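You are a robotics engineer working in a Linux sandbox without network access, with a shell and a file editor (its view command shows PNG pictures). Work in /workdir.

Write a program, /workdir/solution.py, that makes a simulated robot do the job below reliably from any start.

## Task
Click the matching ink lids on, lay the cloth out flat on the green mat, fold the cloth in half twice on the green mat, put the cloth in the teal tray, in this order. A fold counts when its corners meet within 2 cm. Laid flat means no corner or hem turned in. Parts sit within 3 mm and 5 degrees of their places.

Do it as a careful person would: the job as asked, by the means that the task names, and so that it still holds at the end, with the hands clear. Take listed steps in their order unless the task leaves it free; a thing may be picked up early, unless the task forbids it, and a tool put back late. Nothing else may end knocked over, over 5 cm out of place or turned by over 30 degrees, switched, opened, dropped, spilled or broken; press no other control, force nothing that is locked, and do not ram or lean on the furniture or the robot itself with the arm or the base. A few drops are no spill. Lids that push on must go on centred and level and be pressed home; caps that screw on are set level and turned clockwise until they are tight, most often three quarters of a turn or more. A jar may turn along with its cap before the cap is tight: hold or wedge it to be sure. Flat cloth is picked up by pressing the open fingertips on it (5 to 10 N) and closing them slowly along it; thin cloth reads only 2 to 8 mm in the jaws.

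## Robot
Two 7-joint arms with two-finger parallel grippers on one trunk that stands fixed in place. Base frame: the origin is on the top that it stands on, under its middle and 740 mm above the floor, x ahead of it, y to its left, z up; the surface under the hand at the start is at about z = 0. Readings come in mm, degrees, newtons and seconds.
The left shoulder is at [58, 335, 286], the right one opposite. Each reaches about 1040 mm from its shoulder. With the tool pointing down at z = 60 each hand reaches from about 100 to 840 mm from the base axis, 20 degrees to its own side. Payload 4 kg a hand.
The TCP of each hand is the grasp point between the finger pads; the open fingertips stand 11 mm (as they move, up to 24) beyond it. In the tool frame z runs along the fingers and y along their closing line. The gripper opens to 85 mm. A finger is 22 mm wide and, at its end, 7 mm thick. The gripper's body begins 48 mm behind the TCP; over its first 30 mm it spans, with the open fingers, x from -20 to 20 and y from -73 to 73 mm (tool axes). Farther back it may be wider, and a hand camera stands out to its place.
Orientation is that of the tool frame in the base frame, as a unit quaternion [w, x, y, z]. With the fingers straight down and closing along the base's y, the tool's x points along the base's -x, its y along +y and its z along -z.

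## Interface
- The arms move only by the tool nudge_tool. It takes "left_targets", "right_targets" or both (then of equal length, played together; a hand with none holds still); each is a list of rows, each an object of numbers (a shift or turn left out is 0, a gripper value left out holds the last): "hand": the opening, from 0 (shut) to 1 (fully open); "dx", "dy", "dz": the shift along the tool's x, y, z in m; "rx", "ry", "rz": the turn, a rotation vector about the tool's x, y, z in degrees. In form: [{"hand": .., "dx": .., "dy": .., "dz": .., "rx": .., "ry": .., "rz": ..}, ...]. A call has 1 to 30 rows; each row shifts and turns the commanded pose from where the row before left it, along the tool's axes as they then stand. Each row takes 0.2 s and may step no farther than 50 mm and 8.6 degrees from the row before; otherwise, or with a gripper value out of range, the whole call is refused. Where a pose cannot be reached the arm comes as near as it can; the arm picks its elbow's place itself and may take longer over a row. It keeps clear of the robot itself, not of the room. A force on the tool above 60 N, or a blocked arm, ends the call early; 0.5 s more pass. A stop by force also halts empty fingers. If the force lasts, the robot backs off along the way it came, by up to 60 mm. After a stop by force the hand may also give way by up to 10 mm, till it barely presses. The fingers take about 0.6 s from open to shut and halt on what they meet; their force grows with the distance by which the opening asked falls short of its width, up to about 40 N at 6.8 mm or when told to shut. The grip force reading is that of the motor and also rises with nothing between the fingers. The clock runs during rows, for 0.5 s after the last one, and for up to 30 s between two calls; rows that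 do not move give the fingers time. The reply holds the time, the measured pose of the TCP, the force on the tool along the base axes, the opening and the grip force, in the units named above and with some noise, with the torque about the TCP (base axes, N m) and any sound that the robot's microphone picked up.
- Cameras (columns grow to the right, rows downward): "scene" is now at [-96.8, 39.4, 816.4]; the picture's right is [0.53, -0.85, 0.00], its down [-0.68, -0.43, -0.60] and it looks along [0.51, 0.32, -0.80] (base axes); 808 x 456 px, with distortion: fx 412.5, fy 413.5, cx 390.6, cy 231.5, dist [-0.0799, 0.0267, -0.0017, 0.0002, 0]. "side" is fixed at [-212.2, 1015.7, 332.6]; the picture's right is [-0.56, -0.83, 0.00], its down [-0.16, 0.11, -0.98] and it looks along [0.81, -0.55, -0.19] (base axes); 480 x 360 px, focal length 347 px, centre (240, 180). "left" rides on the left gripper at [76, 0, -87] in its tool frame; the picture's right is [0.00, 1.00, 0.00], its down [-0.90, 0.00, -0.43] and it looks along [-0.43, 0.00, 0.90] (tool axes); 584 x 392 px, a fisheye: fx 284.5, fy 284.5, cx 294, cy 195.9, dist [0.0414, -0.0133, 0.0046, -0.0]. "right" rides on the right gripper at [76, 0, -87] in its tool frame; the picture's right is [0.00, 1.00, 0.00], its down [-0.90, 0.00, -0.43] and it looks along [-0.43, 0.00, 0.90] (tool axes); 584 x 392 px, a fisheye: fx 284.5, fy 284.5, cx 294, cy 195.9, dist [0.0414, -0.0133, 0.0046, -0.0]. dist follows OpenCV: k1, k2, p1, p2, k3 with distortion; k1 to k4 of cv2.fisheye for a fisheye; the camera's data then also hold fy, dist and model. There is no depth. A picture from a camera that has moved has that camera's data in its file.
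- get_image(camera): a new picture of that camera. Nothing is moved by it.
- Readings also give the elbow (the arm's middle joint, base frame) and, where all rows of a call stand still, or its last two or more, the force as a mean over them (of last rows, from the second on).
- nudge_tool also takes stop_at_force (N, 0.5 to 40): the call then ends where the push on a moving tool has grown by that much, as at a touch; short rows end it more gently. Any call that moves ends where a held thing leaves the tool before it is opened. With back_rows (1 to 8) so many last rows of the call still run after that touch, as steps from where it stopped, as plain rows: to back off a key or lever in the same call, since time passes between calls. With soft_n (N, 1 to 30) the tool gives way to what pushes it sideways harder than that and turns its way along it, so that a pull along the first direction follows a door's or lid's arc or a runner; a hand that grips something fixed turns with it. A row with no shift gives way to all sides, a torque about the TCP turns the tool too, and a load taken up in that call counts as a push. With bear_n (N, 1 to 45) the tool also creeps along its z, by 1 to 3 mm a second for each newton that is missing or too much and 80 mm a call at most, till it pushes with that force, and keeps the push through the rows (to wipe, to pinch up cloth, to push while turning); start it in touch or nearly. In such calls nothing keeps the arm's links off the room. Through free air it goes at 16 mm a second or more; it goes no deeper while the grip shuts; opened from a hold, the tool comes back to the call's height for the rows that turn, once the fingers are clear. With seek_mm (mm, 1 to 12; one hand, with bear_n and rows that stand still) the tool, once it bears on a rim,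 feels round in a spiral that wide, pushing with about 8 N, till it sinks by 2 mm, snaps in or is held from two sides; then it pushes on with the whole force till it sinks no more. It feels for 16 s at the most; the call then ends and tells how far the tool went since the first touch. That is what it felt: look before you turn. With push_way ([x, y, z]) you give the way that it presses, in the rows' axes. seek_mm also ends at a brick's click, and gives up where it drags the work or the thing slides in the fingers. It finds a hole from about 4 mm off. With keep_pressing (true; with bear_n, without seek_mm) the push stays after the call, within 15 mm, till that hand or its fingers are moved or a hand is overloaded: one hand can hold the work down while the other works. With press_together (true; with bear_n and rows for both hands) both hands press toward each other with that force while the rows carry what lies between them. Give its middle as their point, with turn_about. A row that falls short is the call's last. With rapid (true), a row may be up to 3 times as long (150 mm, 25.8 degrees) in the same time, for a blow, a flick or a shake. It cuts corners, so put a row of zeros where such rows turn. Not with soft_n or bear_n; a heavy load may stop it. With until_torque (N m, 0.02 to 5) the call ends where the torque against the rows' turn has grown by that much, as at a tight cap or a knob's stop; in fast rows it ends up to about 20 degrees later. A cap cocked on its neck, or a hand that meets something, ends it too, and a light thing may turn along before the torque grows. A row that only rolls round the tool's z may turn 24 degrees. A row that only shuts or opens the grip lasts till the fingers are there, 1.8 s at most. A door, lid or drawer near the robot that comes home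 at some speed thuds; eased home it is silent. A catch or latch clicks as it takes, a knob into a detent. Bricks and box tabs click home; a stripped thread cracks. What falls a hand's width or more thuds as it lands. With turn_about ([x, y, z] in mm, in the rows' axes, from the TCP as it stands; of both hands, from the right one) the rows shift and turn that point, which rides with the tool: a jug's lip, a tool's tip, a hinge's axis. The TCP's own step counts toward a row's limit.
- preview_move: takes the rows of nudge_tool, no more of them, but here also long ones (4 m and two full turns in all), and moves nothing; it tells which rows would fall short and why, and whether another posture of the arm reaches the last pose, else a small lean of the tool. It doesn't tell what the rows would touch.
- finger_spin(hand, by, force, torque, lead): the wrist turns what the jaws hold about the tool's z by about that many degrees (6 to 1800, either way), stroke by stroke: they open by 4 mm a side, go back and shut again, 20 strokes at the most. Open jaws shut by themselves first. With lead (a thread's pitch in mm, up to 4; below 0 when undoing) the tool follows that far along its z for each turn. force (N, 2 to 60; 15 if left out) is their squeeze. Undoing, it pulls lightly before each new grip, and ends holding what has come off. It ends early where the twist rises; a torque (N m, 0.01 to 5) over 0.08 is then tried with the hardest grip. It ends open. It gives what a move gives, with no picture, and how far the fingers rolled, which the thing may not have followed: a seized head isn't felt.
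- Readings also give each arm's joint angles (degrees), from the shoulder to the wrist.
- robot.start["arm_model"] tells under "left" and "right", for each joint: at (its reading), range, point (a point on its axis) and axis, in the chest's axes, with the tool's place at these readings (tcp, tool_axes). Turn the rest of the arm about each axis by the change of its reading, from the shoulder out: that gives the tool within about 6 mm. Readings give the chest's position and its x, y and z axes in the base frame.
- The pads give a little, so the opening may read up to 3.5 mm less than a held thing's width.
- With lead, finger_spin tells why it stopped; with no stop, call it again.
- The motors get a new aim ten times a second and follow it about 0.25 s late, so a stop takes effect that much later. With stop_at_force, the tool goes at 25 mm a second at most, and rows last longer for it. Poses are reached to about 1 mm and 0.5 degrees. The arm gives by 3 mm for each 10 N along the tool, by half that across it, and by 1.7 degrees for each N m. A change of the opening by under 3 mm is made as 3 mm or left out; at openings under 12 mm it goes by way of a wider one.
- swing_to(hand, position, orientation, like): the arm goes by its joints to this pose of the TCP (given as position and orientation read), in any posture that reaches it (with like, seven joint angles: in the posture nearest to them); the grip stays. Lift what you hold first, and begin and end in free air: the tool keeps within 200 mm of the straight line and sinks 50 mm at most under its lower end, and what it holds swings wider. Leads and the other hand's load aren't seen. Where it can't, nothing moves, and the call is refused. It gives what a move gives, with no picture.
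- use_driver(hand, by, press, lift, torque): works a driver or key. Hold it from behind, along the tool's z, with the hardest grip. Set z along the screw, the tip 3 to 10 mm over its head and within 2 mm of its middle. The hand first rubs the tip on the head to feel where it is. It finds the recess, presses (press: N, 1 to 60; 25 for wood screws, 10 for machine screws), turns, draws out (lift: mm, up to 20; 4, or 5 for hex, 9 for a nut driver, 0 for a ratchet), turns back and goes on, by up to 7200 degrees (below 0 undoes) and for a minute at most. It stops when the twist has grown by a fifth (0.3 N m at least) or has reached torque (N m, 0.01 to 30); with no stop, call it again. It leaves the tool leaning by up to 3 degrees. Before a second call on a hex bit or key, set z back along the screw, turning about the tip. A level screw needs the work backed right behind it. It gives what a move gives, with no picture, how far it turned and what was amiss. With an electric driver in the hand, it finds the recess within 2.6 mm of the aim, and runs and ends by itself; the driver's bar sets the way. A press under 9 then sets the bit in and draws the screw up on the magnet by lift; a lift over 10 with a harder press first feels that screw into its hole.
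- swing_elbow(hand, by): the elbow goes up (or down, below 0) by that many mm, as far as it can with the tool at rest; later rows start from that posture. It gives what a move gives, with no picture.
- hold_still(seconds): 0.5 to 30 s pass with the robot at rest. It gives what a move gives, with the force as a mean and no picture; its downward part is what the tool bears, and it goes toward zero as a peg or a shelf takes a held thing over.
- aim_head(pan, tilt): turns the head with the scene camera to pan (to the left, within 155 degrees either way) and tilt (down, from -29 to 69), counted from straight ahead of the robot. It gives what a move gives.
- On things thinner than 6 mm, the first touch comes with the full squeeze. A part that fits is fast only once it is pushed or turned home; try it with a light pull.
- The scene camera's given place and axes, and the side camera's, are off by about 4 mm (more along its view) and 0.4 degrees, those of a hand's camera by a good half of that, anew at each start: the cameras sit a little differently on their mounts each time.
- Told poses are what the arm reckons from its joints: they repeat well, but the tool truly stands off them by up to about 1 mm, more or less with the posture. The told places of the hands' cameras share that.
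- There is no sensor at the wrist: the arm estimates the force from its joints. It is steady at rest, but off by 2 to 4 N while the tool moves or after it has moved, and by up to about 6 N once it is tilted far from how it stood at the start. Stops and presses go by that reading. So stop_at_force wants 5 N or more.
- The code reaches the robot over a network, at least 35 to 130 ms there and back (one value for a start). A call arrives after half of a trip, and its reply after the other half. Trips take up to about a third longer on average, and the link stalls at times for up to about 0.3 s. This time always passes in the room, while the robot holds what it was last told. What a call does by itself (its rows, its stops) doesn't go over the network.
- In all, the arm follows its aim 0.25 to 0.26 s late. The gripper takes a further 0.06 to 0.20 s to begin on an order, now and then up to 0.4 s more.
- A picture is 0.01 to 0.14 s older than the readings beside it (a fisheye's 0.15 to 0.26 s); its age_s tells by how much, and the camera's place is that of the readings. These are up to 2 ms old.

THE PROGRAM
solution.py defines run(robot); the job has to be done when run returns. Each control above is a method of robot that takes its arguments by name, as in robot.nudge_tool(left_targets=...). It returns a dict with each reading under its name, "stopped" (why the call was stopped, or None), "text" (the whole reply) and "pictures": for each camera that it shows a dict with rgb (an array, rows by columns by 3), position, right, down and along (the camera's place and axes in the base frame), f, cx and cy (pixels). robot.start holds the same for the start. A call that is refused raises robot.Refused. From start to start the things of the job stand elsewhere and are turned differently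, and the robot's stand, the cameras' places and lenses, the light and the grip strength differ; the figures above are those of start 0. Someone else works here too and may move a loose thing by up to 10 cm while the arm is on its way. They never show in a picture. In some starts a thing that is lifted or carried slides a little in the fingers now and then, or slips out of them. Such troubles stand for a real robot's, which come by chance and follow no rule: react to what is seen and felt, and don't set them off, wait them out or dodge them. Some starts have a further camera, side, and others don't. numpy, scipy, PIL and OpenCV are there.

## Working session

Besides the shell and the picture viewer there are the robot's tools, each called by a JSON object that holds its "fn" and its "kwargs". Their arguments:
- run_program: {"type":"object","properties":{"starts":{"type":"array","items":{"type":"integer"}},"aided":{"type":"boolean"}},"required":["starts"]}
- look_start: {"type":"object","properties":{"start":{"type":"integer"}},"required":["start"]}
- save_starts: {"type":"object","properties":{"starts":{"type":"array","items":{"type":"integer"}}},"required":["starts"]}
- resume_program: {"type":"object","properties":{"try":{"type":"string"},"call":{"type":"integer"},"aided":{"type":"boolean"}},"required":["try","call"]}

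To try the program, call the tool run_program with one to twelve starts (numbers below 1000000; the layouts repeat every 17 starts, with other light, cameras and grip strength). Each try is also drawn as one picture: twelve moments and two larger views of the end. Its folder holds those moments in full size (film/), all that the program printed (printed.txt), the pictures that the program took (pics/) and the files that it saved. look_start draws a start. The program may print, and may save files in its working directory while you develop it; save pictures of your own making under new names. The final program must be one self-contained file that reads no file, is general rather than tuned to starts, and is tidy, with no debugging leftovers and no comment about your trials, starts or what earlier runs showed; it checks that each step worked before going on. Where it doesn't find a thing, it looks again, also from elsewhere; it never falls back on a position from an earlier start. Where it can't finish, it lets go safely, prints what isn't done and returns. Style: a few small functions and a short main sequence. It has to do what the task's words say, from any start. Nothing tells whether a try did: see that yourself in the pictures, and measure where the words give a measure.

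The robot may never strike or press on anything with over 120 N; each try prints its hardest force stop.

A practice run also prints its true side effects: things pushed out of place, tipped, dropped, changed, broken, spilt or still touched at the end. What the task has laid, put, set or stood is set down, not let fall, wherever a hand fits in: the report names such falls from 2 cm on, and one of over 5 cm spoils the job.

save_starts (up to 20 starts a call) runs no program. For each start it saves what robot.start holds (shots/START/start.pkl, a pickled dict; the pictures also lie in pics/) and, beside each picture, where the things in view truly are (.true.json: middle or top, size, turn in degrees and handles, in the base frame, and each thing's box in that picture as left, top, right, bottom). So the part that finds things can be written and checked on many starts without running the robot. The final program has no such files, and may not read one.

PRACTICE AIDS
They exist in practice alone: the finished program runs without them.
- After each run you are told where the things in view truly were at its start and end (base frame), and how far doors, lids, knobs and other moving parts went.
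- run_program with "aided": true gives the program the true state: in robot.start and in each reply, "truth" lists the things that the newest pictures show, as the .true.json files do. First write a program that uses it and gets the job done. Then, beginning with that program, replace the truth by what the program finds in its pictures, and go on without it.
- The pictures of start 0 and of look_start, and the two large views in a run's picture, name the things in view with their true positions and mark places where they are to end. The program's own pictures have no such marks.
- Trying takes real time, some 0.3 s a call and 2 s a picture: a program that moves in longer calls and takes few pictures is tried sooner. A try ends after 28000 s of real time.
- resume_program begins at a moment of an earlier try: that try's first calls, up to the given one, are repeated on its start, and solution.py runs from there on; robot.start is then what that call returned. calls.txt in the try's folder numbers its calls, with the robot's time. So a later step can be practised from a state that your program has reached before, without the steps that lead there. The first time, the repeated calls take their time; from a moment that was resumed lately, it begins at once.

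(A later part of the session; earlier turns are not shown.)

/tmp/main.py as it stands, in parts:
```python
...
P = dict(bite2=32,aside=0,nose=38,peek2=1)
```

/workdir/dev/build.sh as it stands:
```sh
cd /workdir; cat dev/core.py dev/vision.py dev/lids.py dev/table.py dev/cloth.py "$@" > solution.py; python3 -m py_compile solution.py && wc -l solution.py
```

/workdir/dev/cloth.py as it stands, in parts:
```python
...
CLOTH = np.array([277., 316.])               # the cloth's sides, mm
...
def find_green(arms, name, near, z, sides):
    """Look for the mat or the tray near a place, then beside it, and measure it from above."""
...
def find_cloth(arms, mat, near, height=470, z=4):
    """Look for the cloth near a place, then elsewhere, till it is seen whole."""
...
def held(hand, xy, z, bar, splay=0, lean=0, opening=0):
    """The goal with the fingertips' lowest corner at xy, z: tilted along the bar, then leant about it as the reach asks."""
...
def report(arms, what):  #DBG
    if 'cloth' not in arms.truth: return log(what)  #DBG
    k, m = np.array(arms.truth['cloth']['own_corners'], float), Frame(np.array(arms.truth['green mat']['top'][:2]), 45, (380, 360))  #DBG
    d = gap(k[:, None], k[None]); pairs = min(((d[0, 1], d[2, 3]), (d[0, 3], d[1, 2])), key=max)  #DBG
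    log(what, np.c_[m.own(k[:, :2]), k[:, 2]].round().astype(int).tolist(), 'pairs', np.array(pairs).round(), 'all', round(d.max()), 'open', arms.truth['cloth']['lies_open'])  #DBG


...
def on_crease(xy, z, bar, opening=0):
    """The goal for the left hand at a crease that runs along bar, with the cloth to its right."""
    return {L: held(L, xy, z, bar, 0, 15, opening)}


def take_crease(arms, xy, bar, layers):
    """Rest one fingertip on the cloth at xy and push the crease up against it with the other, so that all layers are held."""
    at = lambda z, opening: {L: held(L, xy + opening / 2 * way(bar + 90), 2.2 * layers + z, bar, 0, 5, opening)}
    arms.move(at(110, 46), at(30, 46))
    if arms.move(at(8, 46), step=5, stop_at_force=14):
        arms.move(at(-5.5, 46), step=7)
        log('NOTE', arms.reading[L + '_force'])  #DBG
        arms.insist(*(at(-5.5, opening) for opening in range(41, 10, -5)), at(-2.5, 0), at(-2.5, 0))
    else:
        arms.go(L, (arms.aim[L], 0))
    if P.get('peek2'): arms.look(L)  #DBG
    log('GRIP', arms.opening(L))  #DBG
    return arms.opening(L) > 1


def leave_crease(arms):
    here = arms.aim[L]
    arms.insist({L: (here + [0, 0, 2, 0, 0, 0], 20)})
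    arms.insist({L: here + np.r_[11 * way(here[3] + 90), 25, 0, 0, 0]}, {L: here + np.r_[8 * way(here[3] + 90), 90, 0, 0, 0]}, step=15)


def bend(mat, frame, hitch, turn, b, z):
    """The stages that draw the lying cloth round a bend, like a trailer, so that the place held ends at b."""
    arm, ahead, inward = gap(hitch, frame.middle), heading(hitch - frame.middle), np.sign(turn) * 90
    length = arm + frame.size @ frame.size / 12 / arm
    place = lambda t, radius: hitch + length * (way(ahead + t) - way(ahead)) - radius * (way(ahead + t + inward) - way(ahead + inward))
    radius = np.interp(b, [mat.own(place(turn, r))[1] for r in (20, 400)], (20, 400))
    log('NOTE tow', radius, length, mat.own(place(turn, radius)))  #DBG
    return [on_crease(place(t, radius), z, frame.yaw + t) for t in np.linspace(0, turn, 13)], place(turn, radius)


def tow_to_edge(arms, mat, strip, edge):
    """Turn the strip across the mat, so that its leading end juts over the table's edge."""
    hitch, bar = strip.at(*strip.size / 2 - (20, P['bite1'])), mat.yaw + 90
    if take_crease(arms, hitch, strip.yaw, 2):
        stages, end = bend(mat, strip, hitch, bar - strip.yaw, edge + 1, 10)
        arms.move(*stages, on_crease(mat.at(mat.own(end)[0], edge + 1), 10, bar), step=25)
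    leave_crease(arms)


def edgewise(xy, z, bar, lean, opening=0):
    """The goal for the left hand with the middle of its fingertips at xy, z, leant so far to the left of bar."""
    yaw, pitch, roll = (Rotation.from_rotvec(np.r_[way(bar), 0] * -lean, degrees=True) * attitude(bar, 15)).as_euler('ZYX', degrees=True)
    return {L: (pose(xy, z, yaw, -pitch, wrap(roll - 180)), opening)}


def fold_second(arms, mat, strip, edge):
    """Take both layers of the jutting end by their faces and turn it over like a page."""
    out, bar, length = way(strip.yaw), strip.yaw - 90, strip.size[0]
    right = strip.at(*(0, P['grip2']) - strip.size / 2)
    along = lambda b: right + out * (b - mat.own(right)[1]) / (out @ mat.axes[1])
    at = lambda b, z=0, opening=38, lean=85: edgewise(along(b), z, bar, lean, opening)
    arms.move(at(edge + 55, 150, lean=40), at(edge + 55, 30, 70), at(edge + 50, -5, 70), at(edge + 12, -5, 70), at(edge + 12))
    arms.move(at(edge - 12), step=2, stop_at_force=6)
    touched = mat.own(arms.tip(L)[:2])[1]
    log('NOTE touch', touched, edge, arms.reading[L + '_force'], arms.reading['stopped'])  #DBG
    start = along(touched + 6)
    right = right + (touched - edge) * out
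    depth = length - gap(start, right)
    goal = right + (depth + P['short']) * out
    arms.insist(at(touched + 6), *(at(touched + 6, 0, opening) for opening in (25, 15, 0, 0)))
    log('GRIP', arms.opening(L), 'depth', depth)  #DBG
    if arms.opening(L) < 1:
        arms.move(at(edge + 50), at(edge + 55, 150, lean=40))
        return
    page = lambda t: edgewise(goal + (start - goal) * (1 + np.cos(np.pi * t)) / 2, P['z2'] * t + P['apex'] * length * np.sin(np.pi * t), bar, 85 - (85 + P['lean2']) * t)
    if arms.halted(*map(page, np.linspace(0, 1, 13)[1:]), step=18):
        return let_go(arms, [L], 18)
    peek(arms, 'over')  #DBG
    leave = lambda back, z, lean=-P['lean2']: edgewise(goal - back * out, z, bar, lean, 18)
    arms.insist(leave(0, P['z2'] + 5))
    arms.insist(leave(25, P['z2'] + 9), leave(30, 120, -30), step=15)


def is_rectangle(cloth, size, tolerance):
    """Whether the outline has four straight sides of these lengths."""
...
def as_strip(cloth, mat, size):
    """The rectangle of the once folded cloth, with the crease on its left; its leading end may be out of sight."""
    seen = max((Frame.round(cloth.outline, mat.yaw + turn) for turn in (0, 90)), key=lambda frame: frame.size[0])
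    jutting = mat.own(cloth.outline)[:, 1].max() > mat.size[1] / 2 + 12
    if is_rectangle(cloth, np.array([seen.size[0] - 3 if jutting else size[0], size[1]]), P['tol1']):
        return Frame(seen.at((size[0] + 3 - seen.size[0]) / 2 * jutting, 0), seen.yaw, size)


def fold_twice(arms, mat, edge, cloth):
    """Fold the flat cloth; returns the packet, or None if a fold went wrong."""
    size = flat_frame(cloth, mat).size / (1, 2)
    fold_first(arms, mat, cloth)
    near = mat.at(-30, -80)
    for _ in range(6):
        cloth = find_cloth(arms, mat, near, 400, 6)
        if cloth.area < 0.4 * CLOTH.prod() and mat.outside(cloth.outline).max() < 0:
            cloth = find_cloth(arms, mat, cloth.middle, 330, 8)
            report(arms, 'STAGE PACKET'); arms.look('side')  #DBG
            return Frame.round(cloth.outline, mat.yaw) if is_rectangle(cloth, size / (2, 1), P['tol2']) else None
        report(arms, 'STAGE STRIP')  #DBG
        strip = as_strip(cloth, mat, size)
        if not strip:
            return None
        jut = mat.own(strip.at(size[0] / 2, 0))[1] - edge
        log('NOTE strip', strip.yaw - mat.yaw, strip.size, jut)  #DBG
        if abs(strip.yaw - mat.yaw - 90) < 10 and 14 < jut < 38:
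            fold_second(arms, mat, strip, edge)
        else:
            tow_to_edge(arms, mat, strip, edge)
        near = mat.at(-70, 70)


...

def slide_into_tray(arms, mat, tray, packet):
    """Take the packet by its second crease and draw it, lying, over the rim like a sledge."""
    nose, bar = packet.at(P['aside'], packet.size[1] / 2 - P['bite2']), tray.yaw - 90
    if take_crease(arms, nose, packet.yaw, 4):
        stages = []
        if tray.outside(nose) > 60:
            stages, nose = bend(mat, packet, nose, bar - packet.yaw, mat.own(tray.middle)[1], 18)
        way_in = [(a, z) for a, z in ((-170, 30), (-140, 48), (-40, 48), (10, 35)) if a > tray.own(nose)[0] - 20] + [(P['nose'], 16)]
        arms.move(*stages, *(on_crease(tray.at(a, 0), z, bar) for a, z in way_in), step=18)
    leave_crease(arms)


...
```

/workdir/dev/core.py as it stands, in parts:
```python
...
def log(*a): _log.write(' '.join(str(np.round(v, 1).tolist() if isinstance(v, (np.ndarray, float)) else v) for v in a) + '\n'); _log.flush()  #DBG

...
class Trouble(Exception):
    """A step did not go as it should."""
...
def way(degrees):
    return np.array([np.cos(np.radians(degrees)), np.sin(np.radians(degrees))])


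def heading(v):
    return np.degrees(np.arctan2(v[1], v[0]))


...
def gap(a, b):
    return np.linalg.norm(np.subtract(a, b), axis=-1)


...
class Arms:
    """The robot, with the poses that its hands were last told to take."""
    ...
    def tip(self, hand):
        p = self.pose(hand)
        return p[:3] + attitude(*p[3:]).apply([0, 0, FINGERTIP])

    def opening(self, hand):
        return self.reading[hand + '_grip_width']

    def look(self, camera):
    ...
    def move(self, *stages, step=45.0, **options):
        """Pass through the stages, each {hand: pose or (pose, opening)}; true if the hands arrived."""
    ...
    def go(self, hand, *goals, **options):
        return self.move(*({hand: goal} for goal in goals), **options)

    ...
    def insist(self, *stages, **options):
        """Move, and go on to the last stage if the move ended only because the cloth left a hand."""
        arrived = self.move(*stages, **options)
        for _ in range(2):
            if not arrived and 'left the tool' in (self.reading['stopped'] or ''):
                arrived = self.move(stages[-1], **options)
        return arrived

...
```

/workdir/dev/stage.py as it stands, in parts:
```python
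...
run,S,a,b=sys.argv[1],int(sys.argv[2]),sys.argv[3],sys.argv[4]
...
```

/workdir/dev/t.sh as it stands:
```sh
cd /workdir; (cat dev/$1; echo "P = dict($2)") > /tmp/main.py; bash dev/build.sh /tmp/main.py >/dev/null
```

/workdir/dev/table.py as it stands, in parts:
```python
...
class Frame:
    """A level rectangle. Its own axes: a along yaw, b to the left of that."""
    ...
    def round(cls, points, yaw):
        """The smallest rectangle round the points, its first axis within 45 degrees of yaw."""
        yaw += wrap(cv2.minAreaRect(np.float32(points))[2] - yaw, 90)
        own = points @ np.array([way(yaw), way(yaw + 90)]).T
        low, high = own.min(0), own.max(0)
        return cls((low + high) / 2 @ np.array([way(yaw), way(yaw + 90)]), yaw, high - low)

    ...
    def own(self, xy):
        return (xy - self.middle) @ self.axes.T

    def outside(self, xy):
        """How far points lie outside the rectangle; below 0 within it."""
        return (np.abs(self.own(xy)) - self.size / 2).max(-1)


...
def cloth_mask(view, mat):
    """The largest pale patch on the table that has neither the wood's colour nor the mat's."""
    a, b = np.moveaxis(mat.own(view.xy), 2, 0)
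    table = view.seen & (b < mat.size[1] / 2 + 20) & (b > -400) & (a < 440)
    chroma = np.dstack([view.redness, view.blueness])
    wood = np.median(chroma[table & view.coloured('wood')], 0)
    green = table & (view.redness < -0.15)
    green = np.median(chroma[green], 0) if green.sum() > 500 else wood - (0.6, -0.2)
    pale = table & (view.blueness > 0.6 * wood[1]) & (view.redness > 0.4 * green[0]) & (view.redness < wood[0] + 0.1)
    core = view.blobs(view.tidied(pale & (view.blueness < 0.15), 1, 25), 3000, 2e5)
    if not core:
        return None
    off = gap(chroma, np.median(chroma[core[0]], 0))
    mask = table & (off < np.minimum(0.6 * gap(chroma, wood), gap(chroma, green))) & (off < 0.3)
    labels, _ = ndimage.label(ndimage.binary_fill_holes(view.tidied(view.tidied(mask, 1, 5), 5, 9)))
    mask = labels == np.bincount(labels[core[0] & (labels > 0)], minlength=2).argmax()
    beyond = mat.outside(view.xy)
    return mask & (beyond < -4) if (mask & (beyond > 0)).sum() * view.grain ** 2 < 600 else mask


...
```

View /tmp/a.png

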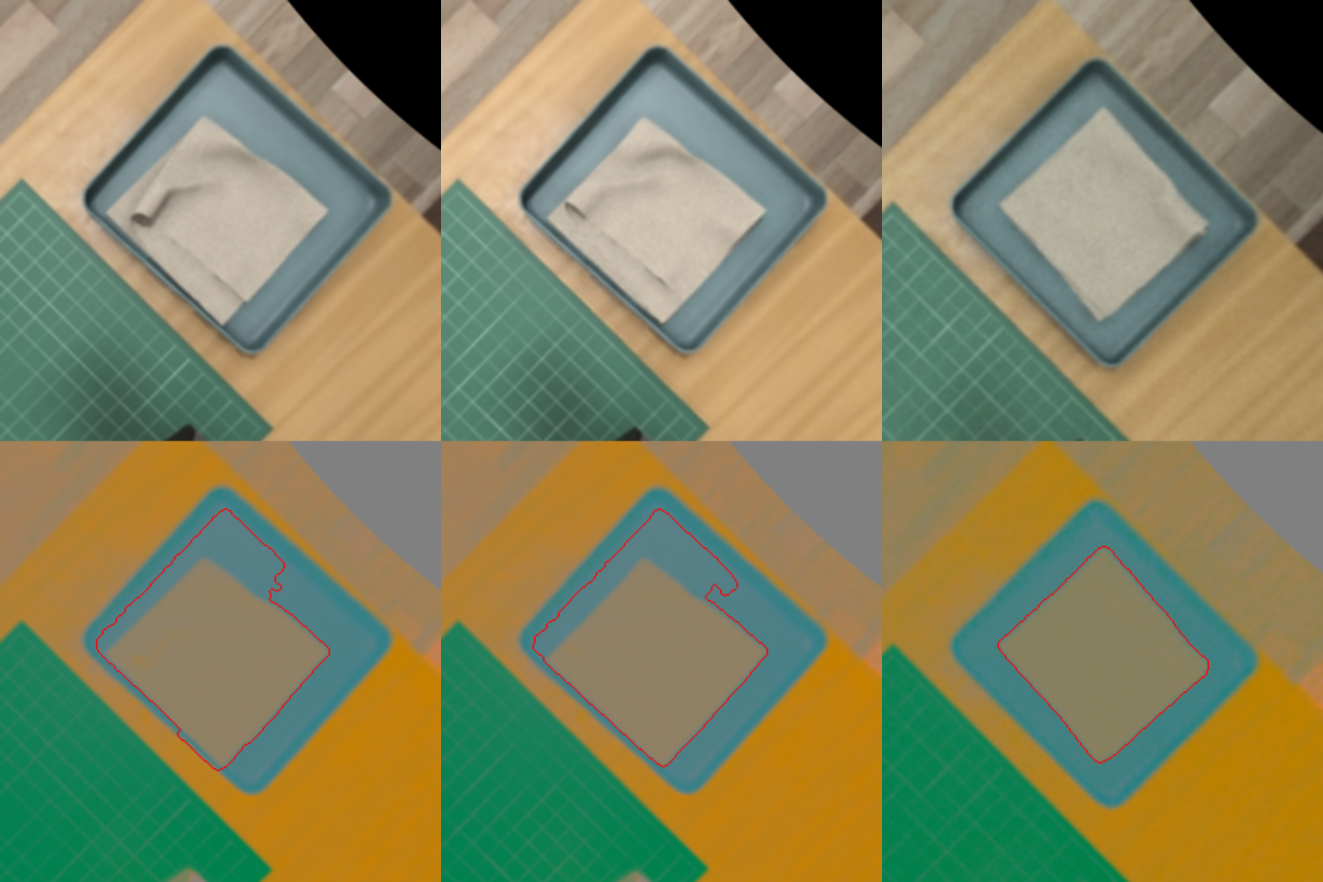

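```bash
cd /workdir; python3 - <<'E'
s=open('dev/table.py').read()
old=s[s.index("    off = gap(chroma, np.median(chroma[core[0]], 0))"):s.index("    labels, _ = ndimage.label(ndimage.binary_fill_holes(")]
new='''    own, beyond = np.median(chroma[core[0]], 0), mat.outside(view.xy)
    off, teal = gap(chroma, own), np.where(beyond > 10, gap(chroma, own + (-0.22, 0.12)), 1)
    mask = table & (off < np.min([0.6 * gap(chroma, wood), gap(chroma, green), teal], 0)) & (off < 0.3)
'''
s=s.replace(old,new).replace("    beyond = mat.outside(view.xy)\n    return mask &","    return mask &")
s=s.replace("neither the wood's colour nor the mat's.","not the colour of the wood, the mat or the tray.")
open('dev/table.py','w').write(s)
E
cat > dev/w14.py <<'E'


def run(robot):
    arms = Arms(robot); arms.look('scene')
    mat = Frame(np.array(arms.truth['green mat']['top'][:2]), 45, (380, 360))
    tray = Frame(np.array([897., 734.]), 48, (210, 230))
    cloth = find_cloth(arms, mat, mat.at(-80, 40), 330, 8)
    report(arms, 'STAGE PACKET')
    packet = Frame.round(cloth.outline, mat.yaw)
    hitch = packet.at(-packet.size[0] / 2 + P['da'], packet.size[1] / 2 - P['db'])
    off = P['off']
    bar = packet.yaw + off
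    at = lambda z, opening: {L: held(L, hitch + P['moving'] * opening / 2 * way(bar + 90), z, bar, 0, P['lean'], opening)}
    o = P['opening']
    arms.move(at(110, o), at(30, o))
    arms.move(at(10, o), at(P['z'], o), step=7)
    log('NOTE', arms.reading[L + '_force'])
    arms.look(L)
    arms.insist(*(at(P['z'], opening) for opening in range(o - 5, 10, -5)), at(P['z'] + 3, 0), at(P['z'] + 3, 0))
    log('GRIP', arms.opening(L)); arms.look(L); report(arms, 'STAGE GRIP')
    turn = tray.yaw - 90 - packet.yaw
    aside = -packet.own(hitch)[0]
    arm, ahead, inward = gap(hitch, packet.middle), heading(hitch - packet.middle), np.sign(turn) * 90
    length = arm + packet.size @ packet.size / 12 / arm
    place = lambda t, radius: hitch + length * (way(ahead + t) - way(ahead)) - radius * (way(ahead + t + inward) - way(ahead + inward))
    stages = [on_crease(place(t, 20), 18, bar + t) for t in np.linspace(0, turn, 13)]
    arms.move(*stages, step=18); arms.look('side'); report(arms, 'STAGE TURNED')
    way_in = [(-170, 30), (-140, 48), (-40, 48), (20, 35), (70 - P['db'], 16)]
    arms.move(*(on_crease(tray.at(a, aside), z, bar + turn) for a, z in way_in), step=18)
    arms.look('side'); report(arms, 'STAGE HELD')
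    leave_crease(arms)
    cloth = find_cloth(arms, mat, tray.middle, 380, 10)
    report(arms, 'STAGE TRAY'); is_rectangle(cloth, packet.size, 0)
E
bash dev/t.sh w14.py "da=20,db=24,off=0,moving=1,lean=5,opening=46,z=0"
```

```text
(no output)
```

{"fn": "resume_program", "kwargs": {"try": "109_start6", "call": 142, "aided": true}}

```text
start 6: the program ran to its end; ended at 344 s after 20 calls; force stops 0; side effects: none; picture: runs/111_start6/film.png
truly, at the start (base frame, mm): ink pad block middle [422.0, 308.0, 13.0], turned -132.0 degrees; red ink pad lid middle [294.0, 296.0, 8.0], turned -1.0 degrees; green ink pad lid middle [398.0, 469.0, 8.0], turned -170.0 degrees; blue ink pad lid middle [345.0, 378.0, 8.0], turned -127.0 degrees; cloth middle [510.0, 174.0, 19.0], its own corners [[578.0, 130.0, 1.0], [493.0, 73.0, 1.0], [384.0, 180.0, 1.0], [574.0, 274.0, 2.0]], 32% lying open; green mat top [677.0, 500.0, 2.0], turned -135.0 degrees; cloth tray top [897.0, 734.0, 4.0], turned -132.0 degrees
truly, at the end (base frame, mm): ink pad block middle [422.0, 308.0, 13.0], turned -132.0 degrees; red ink pad lid middle [294.0, 296.0, 8.0], turned -1.0 degrees; green ink pad lid middle [398.0, 469.0, 8.0], turned -170.0 degrees; blue ink pad lid middle [345.0, 378.0, 8.0], turned -127.0 degrees; cloth middle [595.0, 470.0, 6.0], its own corners [[693.0, 474.0, 15.0], [689.0, 474.0, 12.0], [696.0, 471.0, 5.0], [686.0, 485.0, 17.0]], 26% lying open; green mat top [677.0, 500.0, 2.0], turned -135.0 degrees; cloth tray top [897.0, 734.0, 4.0], turned -132.0 degrees
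```

```bash
cd /workdir; bash dev/t.sh w14.py "da=26,db=14,off=90,moving=1,lean=5,opening=46,z=0"
```

```text
(no output)
```

{"fn": "resume_program", "kwargs": {"try": "109_start6", "call": 142, "aided": true}}

```text
start 6: the program ran to its end; ended at 341 s after 18 calls; force stops 0; side effects: none; picture: runs/112_start6/film.png
truly, at the start (base frame, mm): ink pad block middle [422.0, 308.0, 13.0], turned -132.0 degrees; red ink pad lid middle [294.0, 296.0, 8.0], turned -1.0 degrees; green ink pad lid middle [398.0, 469.0, 8.0], turned -170.0 degrees; blue ink pad lid middle [345.0, 378.0, 8.0], turned -127.0 degrees; cloth middle [510.0, 174.0, 19.0], its own corners [[578.0, 130.0, 1.0], [493.0, 73.0, 1.0], [384.0, 180.0, 1.0], [574.0, 274.0, 2.0]], 32% lying open; green mat top [677.0, 500.0, 2.0], turned -135.0 degrees; cloth tray top [897.0, 734.0, 4.0], turned -132.0 degrees
truly, at the end (base frame, mm): ink pad block middle [422.0, 308.0, 13.0], turned -132.0 degrees; red ink pad lid middle [294.0, 296.0, 8.0], turned -1.0 degrees; green ink pad lid middle [398.0, 469.0, 8.0], turned -170.0 degrees; blue ink pad lid middle [345.0, 378.0, 8.0], turned -127.0 degrees; cloth middle [702.0, 614.0, 8.0], its own corners [[654.0, 530.0, 15.0], [655.0, 532.0, 13.0], [648.0, 526.0, 4.0], [671.0, 531.0, 17.0]], 25% lying open; green mat top [677.0, 500.0, 2.0], turned -135.0 degrees; cloth tray top [897.0, 734.0, 4.0], turned -132.0 degrees
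```

```bash
cd /workdir; for r in 111 112; do grep "NOTE\|GRIP\|STAGE\|VERDICT" runs/${r}_*/log.txt | cut -c1-200; python3 dev/stage.py $r 255 'STAGE PACKET' 'xxx' - 150 1; cp /tmp/a.png /tmp/a$r.png; done; python3 -c "
import cv2,numpy as np
cv2.imwrite('/tmp/a.png',np.vstack([cv2.imread(f'/tmp/a{r}.png') for r in (111,112)]))"
```

```text
STAGE PACKET [[-8, -29, 14], [-11, -26, 12], [-7, -34, 4], [-4, -17, 14]] pairs [13.0, 12.0] all 20 open 0.3
NOTE [-0.9, -1.6, 7.3]
GRIP 0.0
STAGE GRIP [[-7, -30, 15], [-10, -27, 12], [-7, -34, 5], [-4, -17, 16]] pairs [13.0, 10.0] all 20 open 0.3
STAGE TURNED [[-7, -30, 15], [-10, -27, 12], [-7, -34, 5], [-4, -17, 17]] pairs [13.0, 10.0] all 21 open 0.3
STAGE HELD [[-7, -30, 15], [-10, -27, 12], [-7, -34, 5], [-4, -17, 17]] pairs [13.0, 10.0] all 21 open 0.3
STAGE TRAY [[-7, -30, 15], [-10, -27, 12], [-7, -34, 5], [-4, -17, 17]] pairs [13.0, 10.0] all 21 open 0.3
VERDICT [165.6, 145.4] [136.9, 153.9, 141.3, 158.0] [-8.5, -11.7, -4.1, -7.5] 7.4 3.7 26.5
STAGE PACKET [[-8, -29, 14], [-11, -26, 12], [-7, -34, 4], [-4, -17, 14]] pairs [13.0, 12.0] all 20 open 0.3
NOTE [0.2, 0.3, 8.3]
GRIP 7.8
STAGE GRIP [[-6, -29, 14], [-10, -25, 12], [-7, -34, 4], [-4, -15, 17]] pairs [15.0, 12.0] all 23 open 0.3
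STAGE TURNED [[-78, -16, 14], [-76, -13, 12], [-83, -18, 3], [-65, -18, 18]] pairs [14.0, 12.0] all 23 open 0.3
STAGE HELD [[5, 37, 15], [7, 38, 13], [-1, 38, 3], [19, 26, 18]] pairs [18.0, 13.0] all 28 open 0.2
STAGE TRAY [[5, 37, 15], [7, 38, 13], [-2, 39, 4], [18, 26, 17]] pairs [17.0, 13.0] all 27 open 0.2
VERDICT [165.6, 145.4] [147.0, 156.8, 112.1, 153.4] [1.6, -8.7, -33.3, -12.2] 8.9 2.6 24.8
```

View /tmp/a.png

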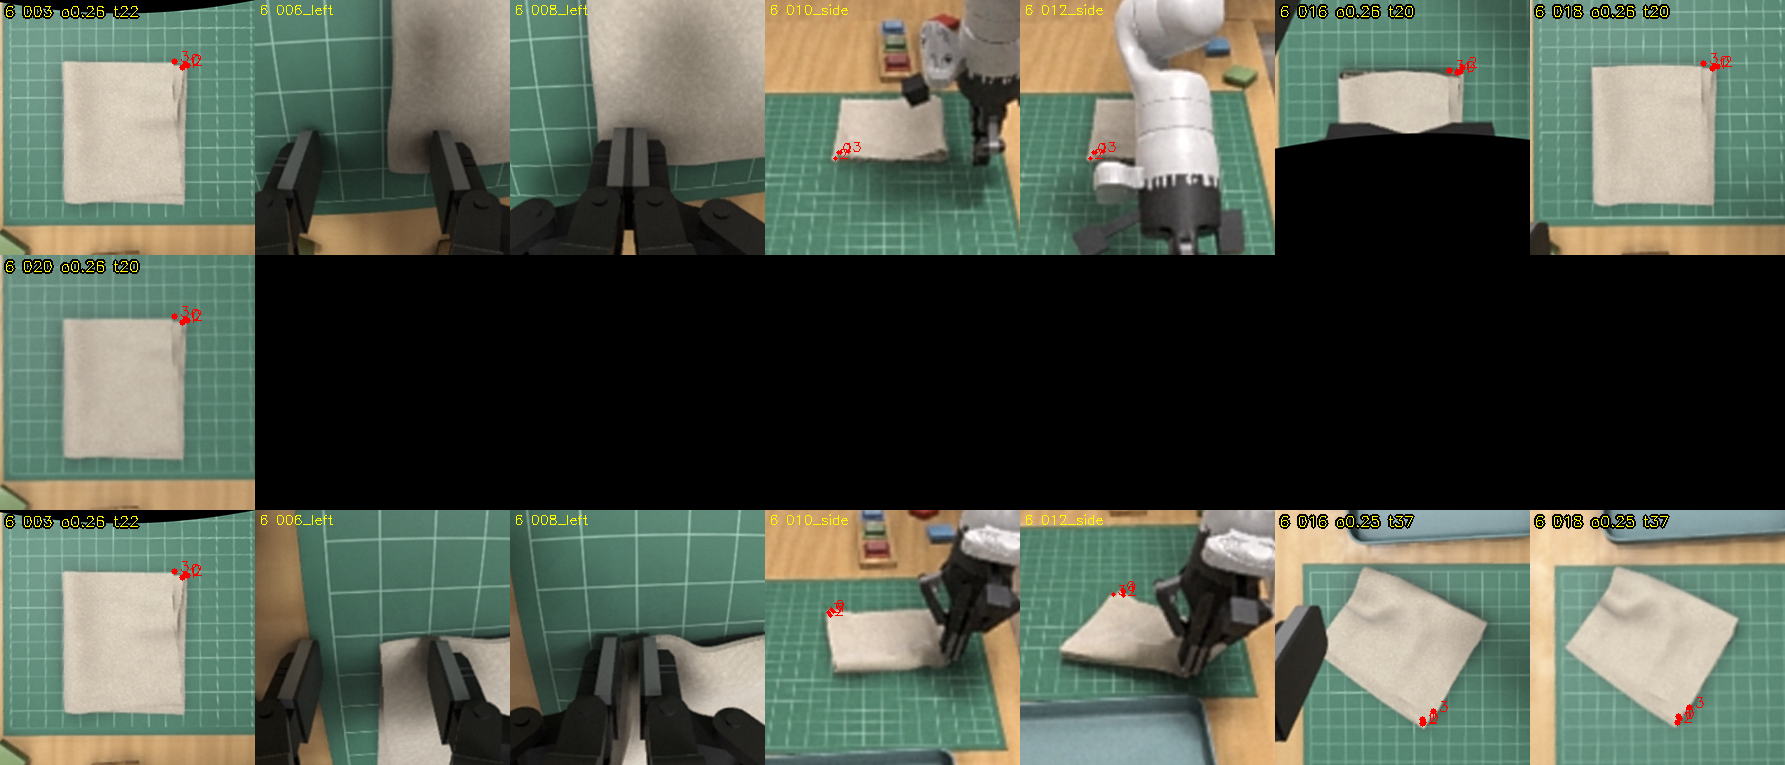

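```bash
cd /workdir; sed -n 6,30p runs/112_start6/log.txt | cut -c1-420
```

```text
[4] t=320.9 l n=14 p=[486.7, 452.8, 53.1, 134.8, 0.1, -4.8] F=[0.0, -0.7, 1.4] w=46.2 gf=0.0 
[5] t=322.6 l n=5 p=[488.7, 453.7, 26.3, 134.8, -0.1, -5.1] F=[0.2, 0.3, 8.3] w=46.6 gf=1.3 
NOTE [0.2, 0.3, 8.3]
[6] picture left [[693.0, 474.0, 14.0], [688.0, 474.0, 12.0], [696.0, 471.0, 4.0], [686.0, 485.0, 14.0]] 0.3 22.0
[7] t=325.1 l n=9 p=[502.9, 467.5, 30.4, 134.8, -0.1, -4.8] F=[-3.2, -3.7, 7.7] w=7.8 gf=27.5 
GRIP 7.8
[8] picture left [[693.0, 475.0, 14.0], [688.0, 475.0, 12.0], [696.0, 471.0, 4.0], [685.0, 487.0, 17.0]] 0.3 26.0
STAGE GRIP [[-6, -29, 14], [-10, -25, 12], [-7, -34, 4], [-4, -15, 17]] pairs [15.0, 12.0] all 23 open 0.3
[9] t=328.6 l n=14 p=[606.4, 622.6, 41.7, 48.1, -0.4, -14.9] F=[-1.2, -1.4, 1.8] w=1.9 gf=9.3 
[10] picture side [[633.0, 433.0, 14.0], [632.0, 437.0, 12.0], [631.0, 429.0, 3.0], [644.0, 441.0, 18.0]] 0.3 30.0
STAGE TURNED [[-78, -16, 14], [-76, -13, 12], [-83, -18, 3], [-65, -18, 18]] pairs [14.0, 12.0] all 23 open 0.3
[11] t=333.5 l n=20 p=[709.5, 695.3, 41.4, 48.3, -0.2, -15.3] F=[-0.4, -1.5, 4.8] w=1.9 gf=9.3 
[12] picture side [[654.0, 530.0, 15.0], [655.0, 532.0, 13.0], [649.0, 526.0, 3.0], [672.0, 532.0, 18.0]] 0.2 38.0
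STAGE HELD [[5, 37, 15], [7, 38, 13], [-1, 38, 3], [19, 26, 18]] pairs [18.0, 13.0] all 28 open 0.2
[13] t=334.9 l n=1 p=[709.1, 694.7, 41.6, 48.4, -0.6, -15.0] F=[-0.3, -1.1, 0.7] w=20.0 gf=0.1 
[14] t=337.1 l n=7 p=[695.1, 694.3, 129.5, 48.4, -0.6, -15.0] F=[0.6, -0.2, 0.4] w=20.0 gf=0.1 
[15] t=338.6 l n=4 p=[787.1, 625.7, 265.9, 45.1, 27.5, 0.1] F=[1.7, 0.9, 1.2] w=85.1 gf=0.0 r n=4 p=[330.3, -200.6, 244.2, 20.0, -0.1, -0.1] F=[-0.7, -0.4, -0.9] w=85.1 gf=0.1 
[16] picture left [[654.0, 530.0, 15.0], [655.0, 532.0, 13.0], [648.0, 526.0, 4.0], [671.0, 531.0, 17.0]] 0.2 37.0
   cloth [94.4, 53.9] 20 False [[12.4, 23.7], [117.4, -34.6], [185.3, 105.4], [51.6, 118.1]]
[17] t=340.6 l n=5 p=[649.9, 550.1, 398.1, 44.9, 12.0, -0.1] F=[0.5, -0.8, 2.1] w=85.1 gf=0.0 r n=5 p=[330.3, -200.4, 244.2, 20.0, -0.2, -0.1] F=[-0.7, -0.3, -0.9] w=85.1 gf=0.0 
[18] picture left [[654.0, 530.0, 15.0], [655.0, 532.0, 13.0], [648.0, 526.0, 4.0], [671.0, 531.0, 17.0]] 0.2 37.0
   cloth [93.5, 68.5] 25 True [[120.9, -29.9], [182.4, 114.4], [84.9, 169.5], [-5.3, 45.4]]
STAGE TRAY [[5, 37, 15], [7, 38, 13], [-2, 39, 4], [18, 26, 17]] pairs [17.0, 13.0] all 27 open 0.2
VERDICT [165.6, 145.4] [147.0, 156.8, 112.1, 153.4] [1.6, -8.7, -33.3, -12.2] 8.9 2.6 24.8
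```

```bash
cd /workdir; cp dev/cloth.py dev/cloth_110.py; python3 - <<'E'
s=open('dev/cloth.py').read()
def rep(a,b,new):
    global s
    i=s.index(a); j=s.index(b,i) if b else len(s)
    s=s[:i]+new+s[j:]
rep('def take_crease','def leave_crease','''def take_crease(arms, xy, bar, layers):
    """Rest one fingertip on the cloth at xy and push the crease up against it with the other, which slides on the mat."""
    lean = lambda opening: int(np.clip(P['thick'] * 60 * layers / (opening + 7), 5, 18))
    at = lambda z, opening: {L: held(L, xy + opening / 2 * way(bar + 90), z, bar, 0, lean(opening), opening)}
    arms.move(at(110, 46), at(40, 46))
    if arms.move(at(14, 46), step=5, stop_at_force=14):
        arms.move(at(-1, 46), step=7)
        log('NOTE', arms.reading[L + '_force'], arms.aim[L])  #DBG
        arms.insist(*(at(-1, opening) for opening in range(41, 10, -5)), at(2, 0), at(2, 0))
    else:
        arms.go(L, (arms.aim[L], 0))
    if P.get('peek2'): arms.look(L)  #DBG
    log('GRIP', arms.opening(L))  #DBG
    return 1 < arms.opening(L) < 14


''')
rep('def bend','def edgewise','''def tow_to_edge(arms, mat, strip, edge):
    """Draw the strip round a bend, like a trailer, till it lies across the mat and its leading end juts over the table's edge."""
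    hitch = strip.at(strip.size[0] / 2 - 20, P['bite1'] - strip.size[1] / 2)
    arm, ahead = gap(hitch, strip.middle), heading(hitch - strip.middle)
    length, turn = arm + strip.size @ strip.size / 12 / arm, mat.yaw + 90 - strip.yaw
    radius = -np.sign(turn) * P['radius']
    place = lambda t: hitch + length * (way(ahead + t) - way(ahead)) + radius * (way(ahead + t + 90) - way(ahead + 90))
    if take_crease(arms, hitch, strip.yaw - 180, 2):
        bend = [on_crease(place(t), 10, strip.yaw + t - 180) for t in np.linspace(0, turn, 13)]
        log('NOTE tow', length, mat.own(place(turn)))  #DBG
        arms.move(*bend, on_crease(mat.at(mat.own(place(turn))[0], edge + 1), 10, mat.yaw - 90), step=25)
    leave_crease(arms)


''')
s=s.replace("right = strip.at(*(0, P['grip2']) - strip.size / 2)","right = strip.at(-length / 2, strip.size[1] / 2 - P['grip2'])")
s=s.replace("with the crease on its left; its leading","with the crease on its right; its leading").replace("for turn in (0, 90)), key","for turn in (90, 180)), key")
s=s.replace("near = mat.at(-70, 70)","near = mat.at(-30, 70)")
rep('def slide_into_tray',None,'''def slide_into_tray(arms, tray, packet):
    """Take the packet by its first crease and draw it, lying, over the rim like a sledge."""
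    nose = packet.at(packet.size[0] / 2 - P['bite2'], P['aside'])
    if take_crease(arms, nose, packet.yaw - 90, 4):
        way_in = [(a, z) for a, z in ((-230, 18), (-170, 30), (-140, 48), (-40, 48), (20, 35)) if a > tray.own(nose)[0] + 10]
        arms.move(on_crease(nose, 18, packet.yaw - 90), *(on_crease(tray.at(a, P['aside']), z, tray.yaw - 90) for a, z in [*way_in, (P['nose'], 16)]), step=18)
    leave_crease(arms)


def put_in_tray(arms, mat, packet):
    for _ in range(P['tows']):
        tray = find_green(arms, 'tray', mat.at(300, 0), 26, (170, 270))
        slide_into_tray(arms, tray, packet)
        cloth = find_cloth(arms, mat, arms.tip(L)[:2] - 60 * way(mat.yaw), 380, 10)
        report(arms, 'STAGE TRAY'); arms.look('side')  #DBG
        log('NOTE tray', tray.outside(cloth.outline).max())  #DBG
        is_rectangle(cloth, packet.size, 0)  #DBG
        if tray.outside(cloth.outline).max() < 3:
            return
        packet = Frame.round(cloth.outline, mat.yaw)
    raise Trouble('the cloth is not in the tray')
''')
open('dev/cloth.py','w').write(s)
E
cat > dev/par.py <<'E'


P = dict(passes=6, rounds=6, inset=18, opening=46, slack=10, tilt=25, release=60, peek=True, open1=38, in1R=24, in1L=14, runup=410, span1=250,
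         short=13, grip2=40, z2=17, lean2=45, apex=0.37, tol1=16, tol2=22, thick=1.4, bite1=24, bite2=26, aside=0, nose=60, radius=50, tows=3)
E
cat > dev/t.sh <<'E'
cd /workdir; (cat dev/par.py dev/$1; echo "P.update($2)") > /tmp/main.py; bash dev/build.sh /tmp/main.py >/dev/null
E
cat > dev/w15.py <<'E'


def run(robot):
    global fold_first
    arms = Arms(robot); arms.look('scene')
    mat = Frame(np.array(arms.truth['green mat']['top'][:2]), 45, (380, 360))
    fold_first = lambda *a: None
    global flat_frame
    flat_frame = lambda *a: Frame((0, 0), 45, CLOTH)
    packet = fold_twice(arms, mat, 222, None)
    if packet: put_in_tray(arms, mat, packet)
E
bash dev/t.sh w15.py "peek2=1,tows=1"
```

```text
(no output)
```

{"fn": "resume_program", "kwargs": {"try": "106_start6", "call": 119, "aided": true}}

```text
start 6: the program ran to its end; ended at 286 s after 16 calls; force stops 0; side effects: none; picture: runs/113_start6/film.png
truly, at the start (base frame, mm): ink pad block middle [422.0, 308.0, 13.0], turned -132.0 degrees; red ink pad lid middle [294.0, 296.0, 8.0], turned -1.0 degrees; green ink pad lid middle [398.0, 469.0, 8.0], turned -170.0 degrees; blue ink pad lid middle [345.0, 378.0, 8.0], turned -127.0 degrees; cloth middle [510.0, 174.0, 19.0], its own corners [[578.0, 130.0, 1.0], [493.0, 73.0, 1.0], [384.0, 180.0, 1.0], [574.0, 274.0, 2.0]], 32% lying open; green mat top [677.0, 500.0, 2.0], turned -135.0 degrees; cloth tray top [897.0, 734.0, 4.0], turned -132.0 degrees
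truly, at the end (base frame, mm): ink pad block middle [422.0, 308.0, 13.0], turned -132.0 degrees; red ink pad lid middle [294.0, 296.0, 8.0], turned -1.0 degrees; green ink pad lid middle [398.0, 469.0, 8.0], turned -170.0 degrees; blue ink pad lid middle [345.0, 378.0, 8.0], turned -127.0 degrees; cloth middle [645.0, 600.0, 4.0], its own corners [[719.0, 461.0, 4.0], [499.0, 610.0, 3.0], [488.0, 614.0, 2.0], [723.0, 461.0, 3.0]], 52% lying open; green mat top [677.0, 500.0, 2.0], turned -135.0 degrees; cloth tray top [897.0, 734.0, 4.0], turned -132.0 degrees
```

```bash
cd /workdir; for r in 113; do grep "NOTE\|GRIP\|STAGE\|VERDICT\|PEEK\|stopped\|resync" runs/${r}_*/log.txt | cut -c1-200; cat runs/${r}_*/printed.txt | tail; python3 dev/stage.py $r 300 'STAGE STRIP' 'xxx' - 190 1; done
```

```text
STAGE STRIP [[112, -154, 4], [-153, -155, 6], [-165, -159, 4], [115, -151, 3]] pairs [4.0, 12.0] all 279 open 0.5
VERDICT [277.0, 158.0] [159.1, 274.8, 159.1, 276.9] [1.1, -2.2, 1.1, -0.1] 5.3 3.5 51.9
NOTE strip 181.6 [277.0, 158.0] -299.7
NOTE [-1.0, -1.6, 9.5] [568.2, 395.4, 22.5, 46.6, 0.0, -5.0]
GRIP 3.0
NOTE tow 195.5 [86.1, 144.9]
STAGE STRIP [[2, -57, 4], [-48, 204, 3], [-53, 214, 2], [5, -60, 3]] pairs [4.0, 12.0] all 280 open 0.5
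VERDICT [258.5, 158.0] [255.9, 159.0, 222.3, 157.0] [-2.6, 1.0, -36.2, -1.0] 3.4 -25.5 44.9
```

View /tmp/a.png

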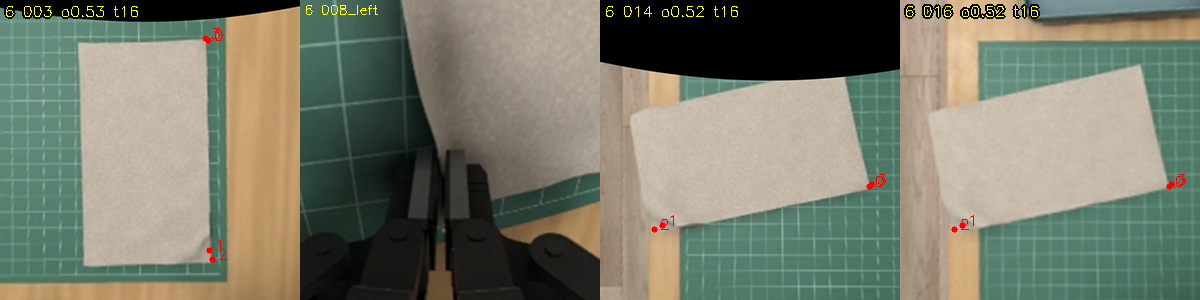

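```bash
cd /workdir; python3 - <<'E'
s=open('dev/cloth.py').read()
def rep(a,b,new):
    global s
    i=s.index(a); j=s.index(b,i) if b else len(s)
    s=s[:i]+new+s[j:]
rep("    radius = -np.sign(turn) * P['radius']","    leave_crease(arms)",'''    place = lambda t, radius: hitch + length * (way(ahead + t) - way(ahead)) + radius * (way(ahead + t + 90) - way(ahead + 90))
    radius = min(range(0, 400, 4), key=lambda radius: abs(mat.own(place(turn, radius))[1] - edge)) if turn < -30 else 0
    a, b = mat.own(place(turn, radius))
    if take_crease(arms, hitch, strip.yaw - 180, 2):
        bend = [on_crease(place(t, radius), 10, strip.yaw + t - 180) for t in np.linspace(0, turn, 13)]
        log('NOTE tow', length, radius, a, b)  #DBG
        arms.move(*bend, on_crease(mat.at(a + 0.45 * (edge - b), edge + 1), 10, mat.yaw - 90), step=25)
''')
rep("    if is_rectangle(cloth, np.array([seen.size[0] - 3","        return Frame(seen.at(","""    if abs(seen.size[1] - size[1]) < P['tol1'] if jutting else is_rectangle(cloth, size, P['tol1']):
""")
open('dev/cloth.py','w').write(s)
E
bash dev/t.sh w15.py "peek2=1,tows=1"
```

```text
(no output)
```

{"fn": "resume_program", "kwargs": {"try": "106_start6", "call": 119, "aided": true}}

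```text
start 6: the program crashed; ended at 330 s after 40 calls; force stops 0; side effects: none; picture: runs/114_start6/film.png
truly, at the start (base frame, mm): ink pad block middle [422.0, 308.0, 13.0], turned -132.0 degrees; red ink pad lid middle [294.0, 296.0, 8.0], turned -1.0 degrees; green ink pad lid middle [398.0, 469.0, 8.0], turned -170.0 degrees; blue ink pad lid middle [345.0, 378.0, 8.0], turned -127.0 degrees; cloth middle [510.0, 174.0, 19.0], its own corners [[578.0, 130.0, 1.0], [493.0, 73.0, 1.0], [384.0, 180.0, 1.0], [574.0, 274.0, 2.0]], 32% lying open; green mat top [677.0, 500.0, 2.0], turned -135.0 degrees; cloth tray top [897.0, 734.0, 4.0], turned -132.0 degrees
truly, at the end (base frame, mm): ink pad block middle [422.0, 308.0, 13.0], turned -132.0 degrees; red ink pad lid middle [294.0, 296.0, 8.0], turned -1.0 degrees; green ink pad lid middle [398.0, 469.0, 8.0], turned -170.0 degrees; blue ink pad lid middle [345.0, 378.0, 8.0], turned -127.0 degrees; cloth middle [655.0, 520.0, 8.0], its own corners [[664.0, 422.0, 4.0], [658.0, 422.0, 3.0], [636.0, 424.0, 3.0], [667.0, 422.0, 3.0]], 28% lying open; green mat top [677.0, 500.0, 2.0], turned -135.0 degrees; cloth tray top [897.0, 734.0, 4.0], turned -132.0 degrees
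Traceback (most recent call last):
  File "solution.py", line 1183, in run
    if packet: put_in_tray(arms, mat, packet)
               ~~~~~~~~~~~^^^^^^^^^^^^^^^^^^^
  File "solution.py", line 1168, in put_in_tray
    raise Trouble('the cloth is not in the tray')
<run_path>.Trouble: the cloth is not in the tray
```

```bash
cd /workdir; cat > dev/g.sh <<'E'
cd /workdir; for r in "$@"; do for d in runs/${r}_*; do echo "== $d"; grep "NOTE\|GRIP\|STAGE\|VERDICT\|PEEK\|stopped\|resync\|FAILED" $d/log.txt | cut -c1-200; tail -5 $d/printed.txt | grep -v "^$"; done; done
E
bash dev/g.sh 114; python3 dev/stage.py 114 300 'STAGE STRIP' 'xxx' - 190 1
```

```text
== runs/114_start6
STAGE STRIP [[112, -154, 4], [-153, -155, 6], [-165, -159, 4], [115, -151, 3]] pairs [4.0, 12.0] all 279 open 0.5
VERDICT [277.0, 158.0] [159.1, 274.8, 159.1, 276.9] [1.1, -2.2, 1.1, -0.1] 5.3 3.5 51.9
NOTE strip 181.6 [277.0, 158.0] -299.7
NOTE [-2.4, -1.2, 7.5] [568.2, 395.4, 22.5, 46.6, 0.0, -5.0]
GRIP 3.0
NOTE tow 195.5 108 56.5 222.6
STAGE STRIP [[-64, -46, 4], [-82, 219, 3], [-86, 231, 1], [-62, -48, 3]] pairs [3.0, 12.0] all 280 open 0.5
NOTE strip 95.0 [277.0, 158.0] 14.9
[16] t=293.4 l n=13 p=[464.9, 631.4, 1.5, 64.5, 1.7, -85.1] F=[2.4, -0.2, 1.3] w=37.7 gf=0.1 ["stopped in row 10 (left hand): the force on the tool changed by as much as was asked; the commanded pose 
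   resync left [-8.1, 6.7, -0.5, -0.4, 0.4, 0.1]
NOTE touch 220.4 222 [2.4, -0.2, 1.3] stopped in row 10 (left hand): the force on the tool changed by as much as was asked; the commanded pose now lies on the row's line, as far along as the tool got
GRIP 2.2 depth 5.6
PEEK over [[-64, -46, 4], [-69, -22, 13], [-70, -26, 17], [-62, -48, 3]] pairs [3.0, 6.0] all 29 open 0.3
STAGE PACKET [[-64, -46, 4], [-66, -23, 20], [-66, -28, 23], [-62, -48, 3]] pairs [3.0, 6.0] all 31 open 0.3
VERDICT [138.5, 158.0] [138.9, 157.9, 134.2, 161.7] [0.4, -0.1, -4.3, 3.7] 6.9 -3.3 26.8
NOTE [-0.7, -0.1, 5.8] [708.1, 588.2, 22.0, -39.9, 0.0, -4.0]
GRIP 0.0
STAGE TRAY [[-64, -46, 4], [-69, -42, 3], [-83, -25, 3], [-62, -48, 3]] pairs [3.0, 22.0] all 31 open 0.3
NOTE tray 299.8
VERDICT [166.9, 145.8] [141.0, 154.4, 132.9, 161.3] [-4.7, -12.5, -12.8, -5.6] 16.6 -6.8 27.2
    if packet: put_in_tray(arms, mat, packet)
               ~~~~~~~~~~~^^^^^^^^^^^^^^^^^^^
  File "solution.py", line 1168, in put_in_tray
    raise Trouble('the cloth is not in the tray')
<run_path>.Trouble: the cloth is not in the tray
```

View /tmp/a.png

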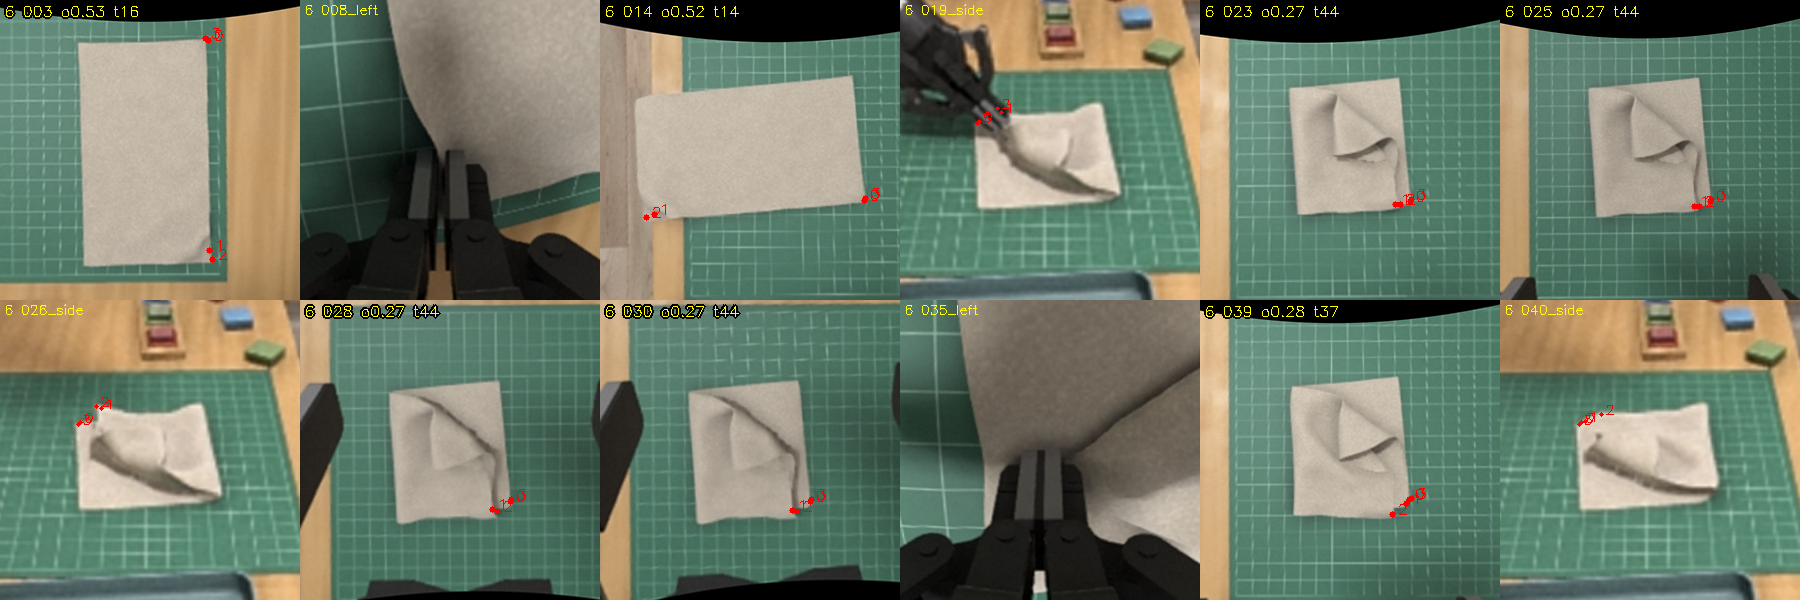

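```bash
cd /workdir; python3 - <<'E'
s=open('dev/cloth.py').read()
s=s.replace("/ 12 / arm, mat.yaw + 90 - strip.yaw","/ 12 / arm, mat.yaw + 86 - strip.yaw")
s=s.replace("edge + 1), 10, mat.yaw - 90), step=25)","edge + P['past']), 10, mat.yaw - 94), step=25)")
open('dev/cloth.py','w').write(s)
s=open('dev/par.py').read()
s=s.replace("radius=50","past=3").replace("grip2=40","grip2=66").replace("short=13","short=8")
open('dev/par.py','w').write(s)
E
grep -n "86\|past" dev/cloth.py | head; bash dev/t.sh w15.py "peek2=1,tows=1"
```

```text
437:    length, turn = arm + strip.size @ strip.size / 12 / arm, mat.yaw + 86 - strip.yaw
444:        arms.move(*bend, on_crease(mat.at(a + 0.45 * (edge - b), edge + P['past']), 10, mat.yaw - 94), step=25)
```

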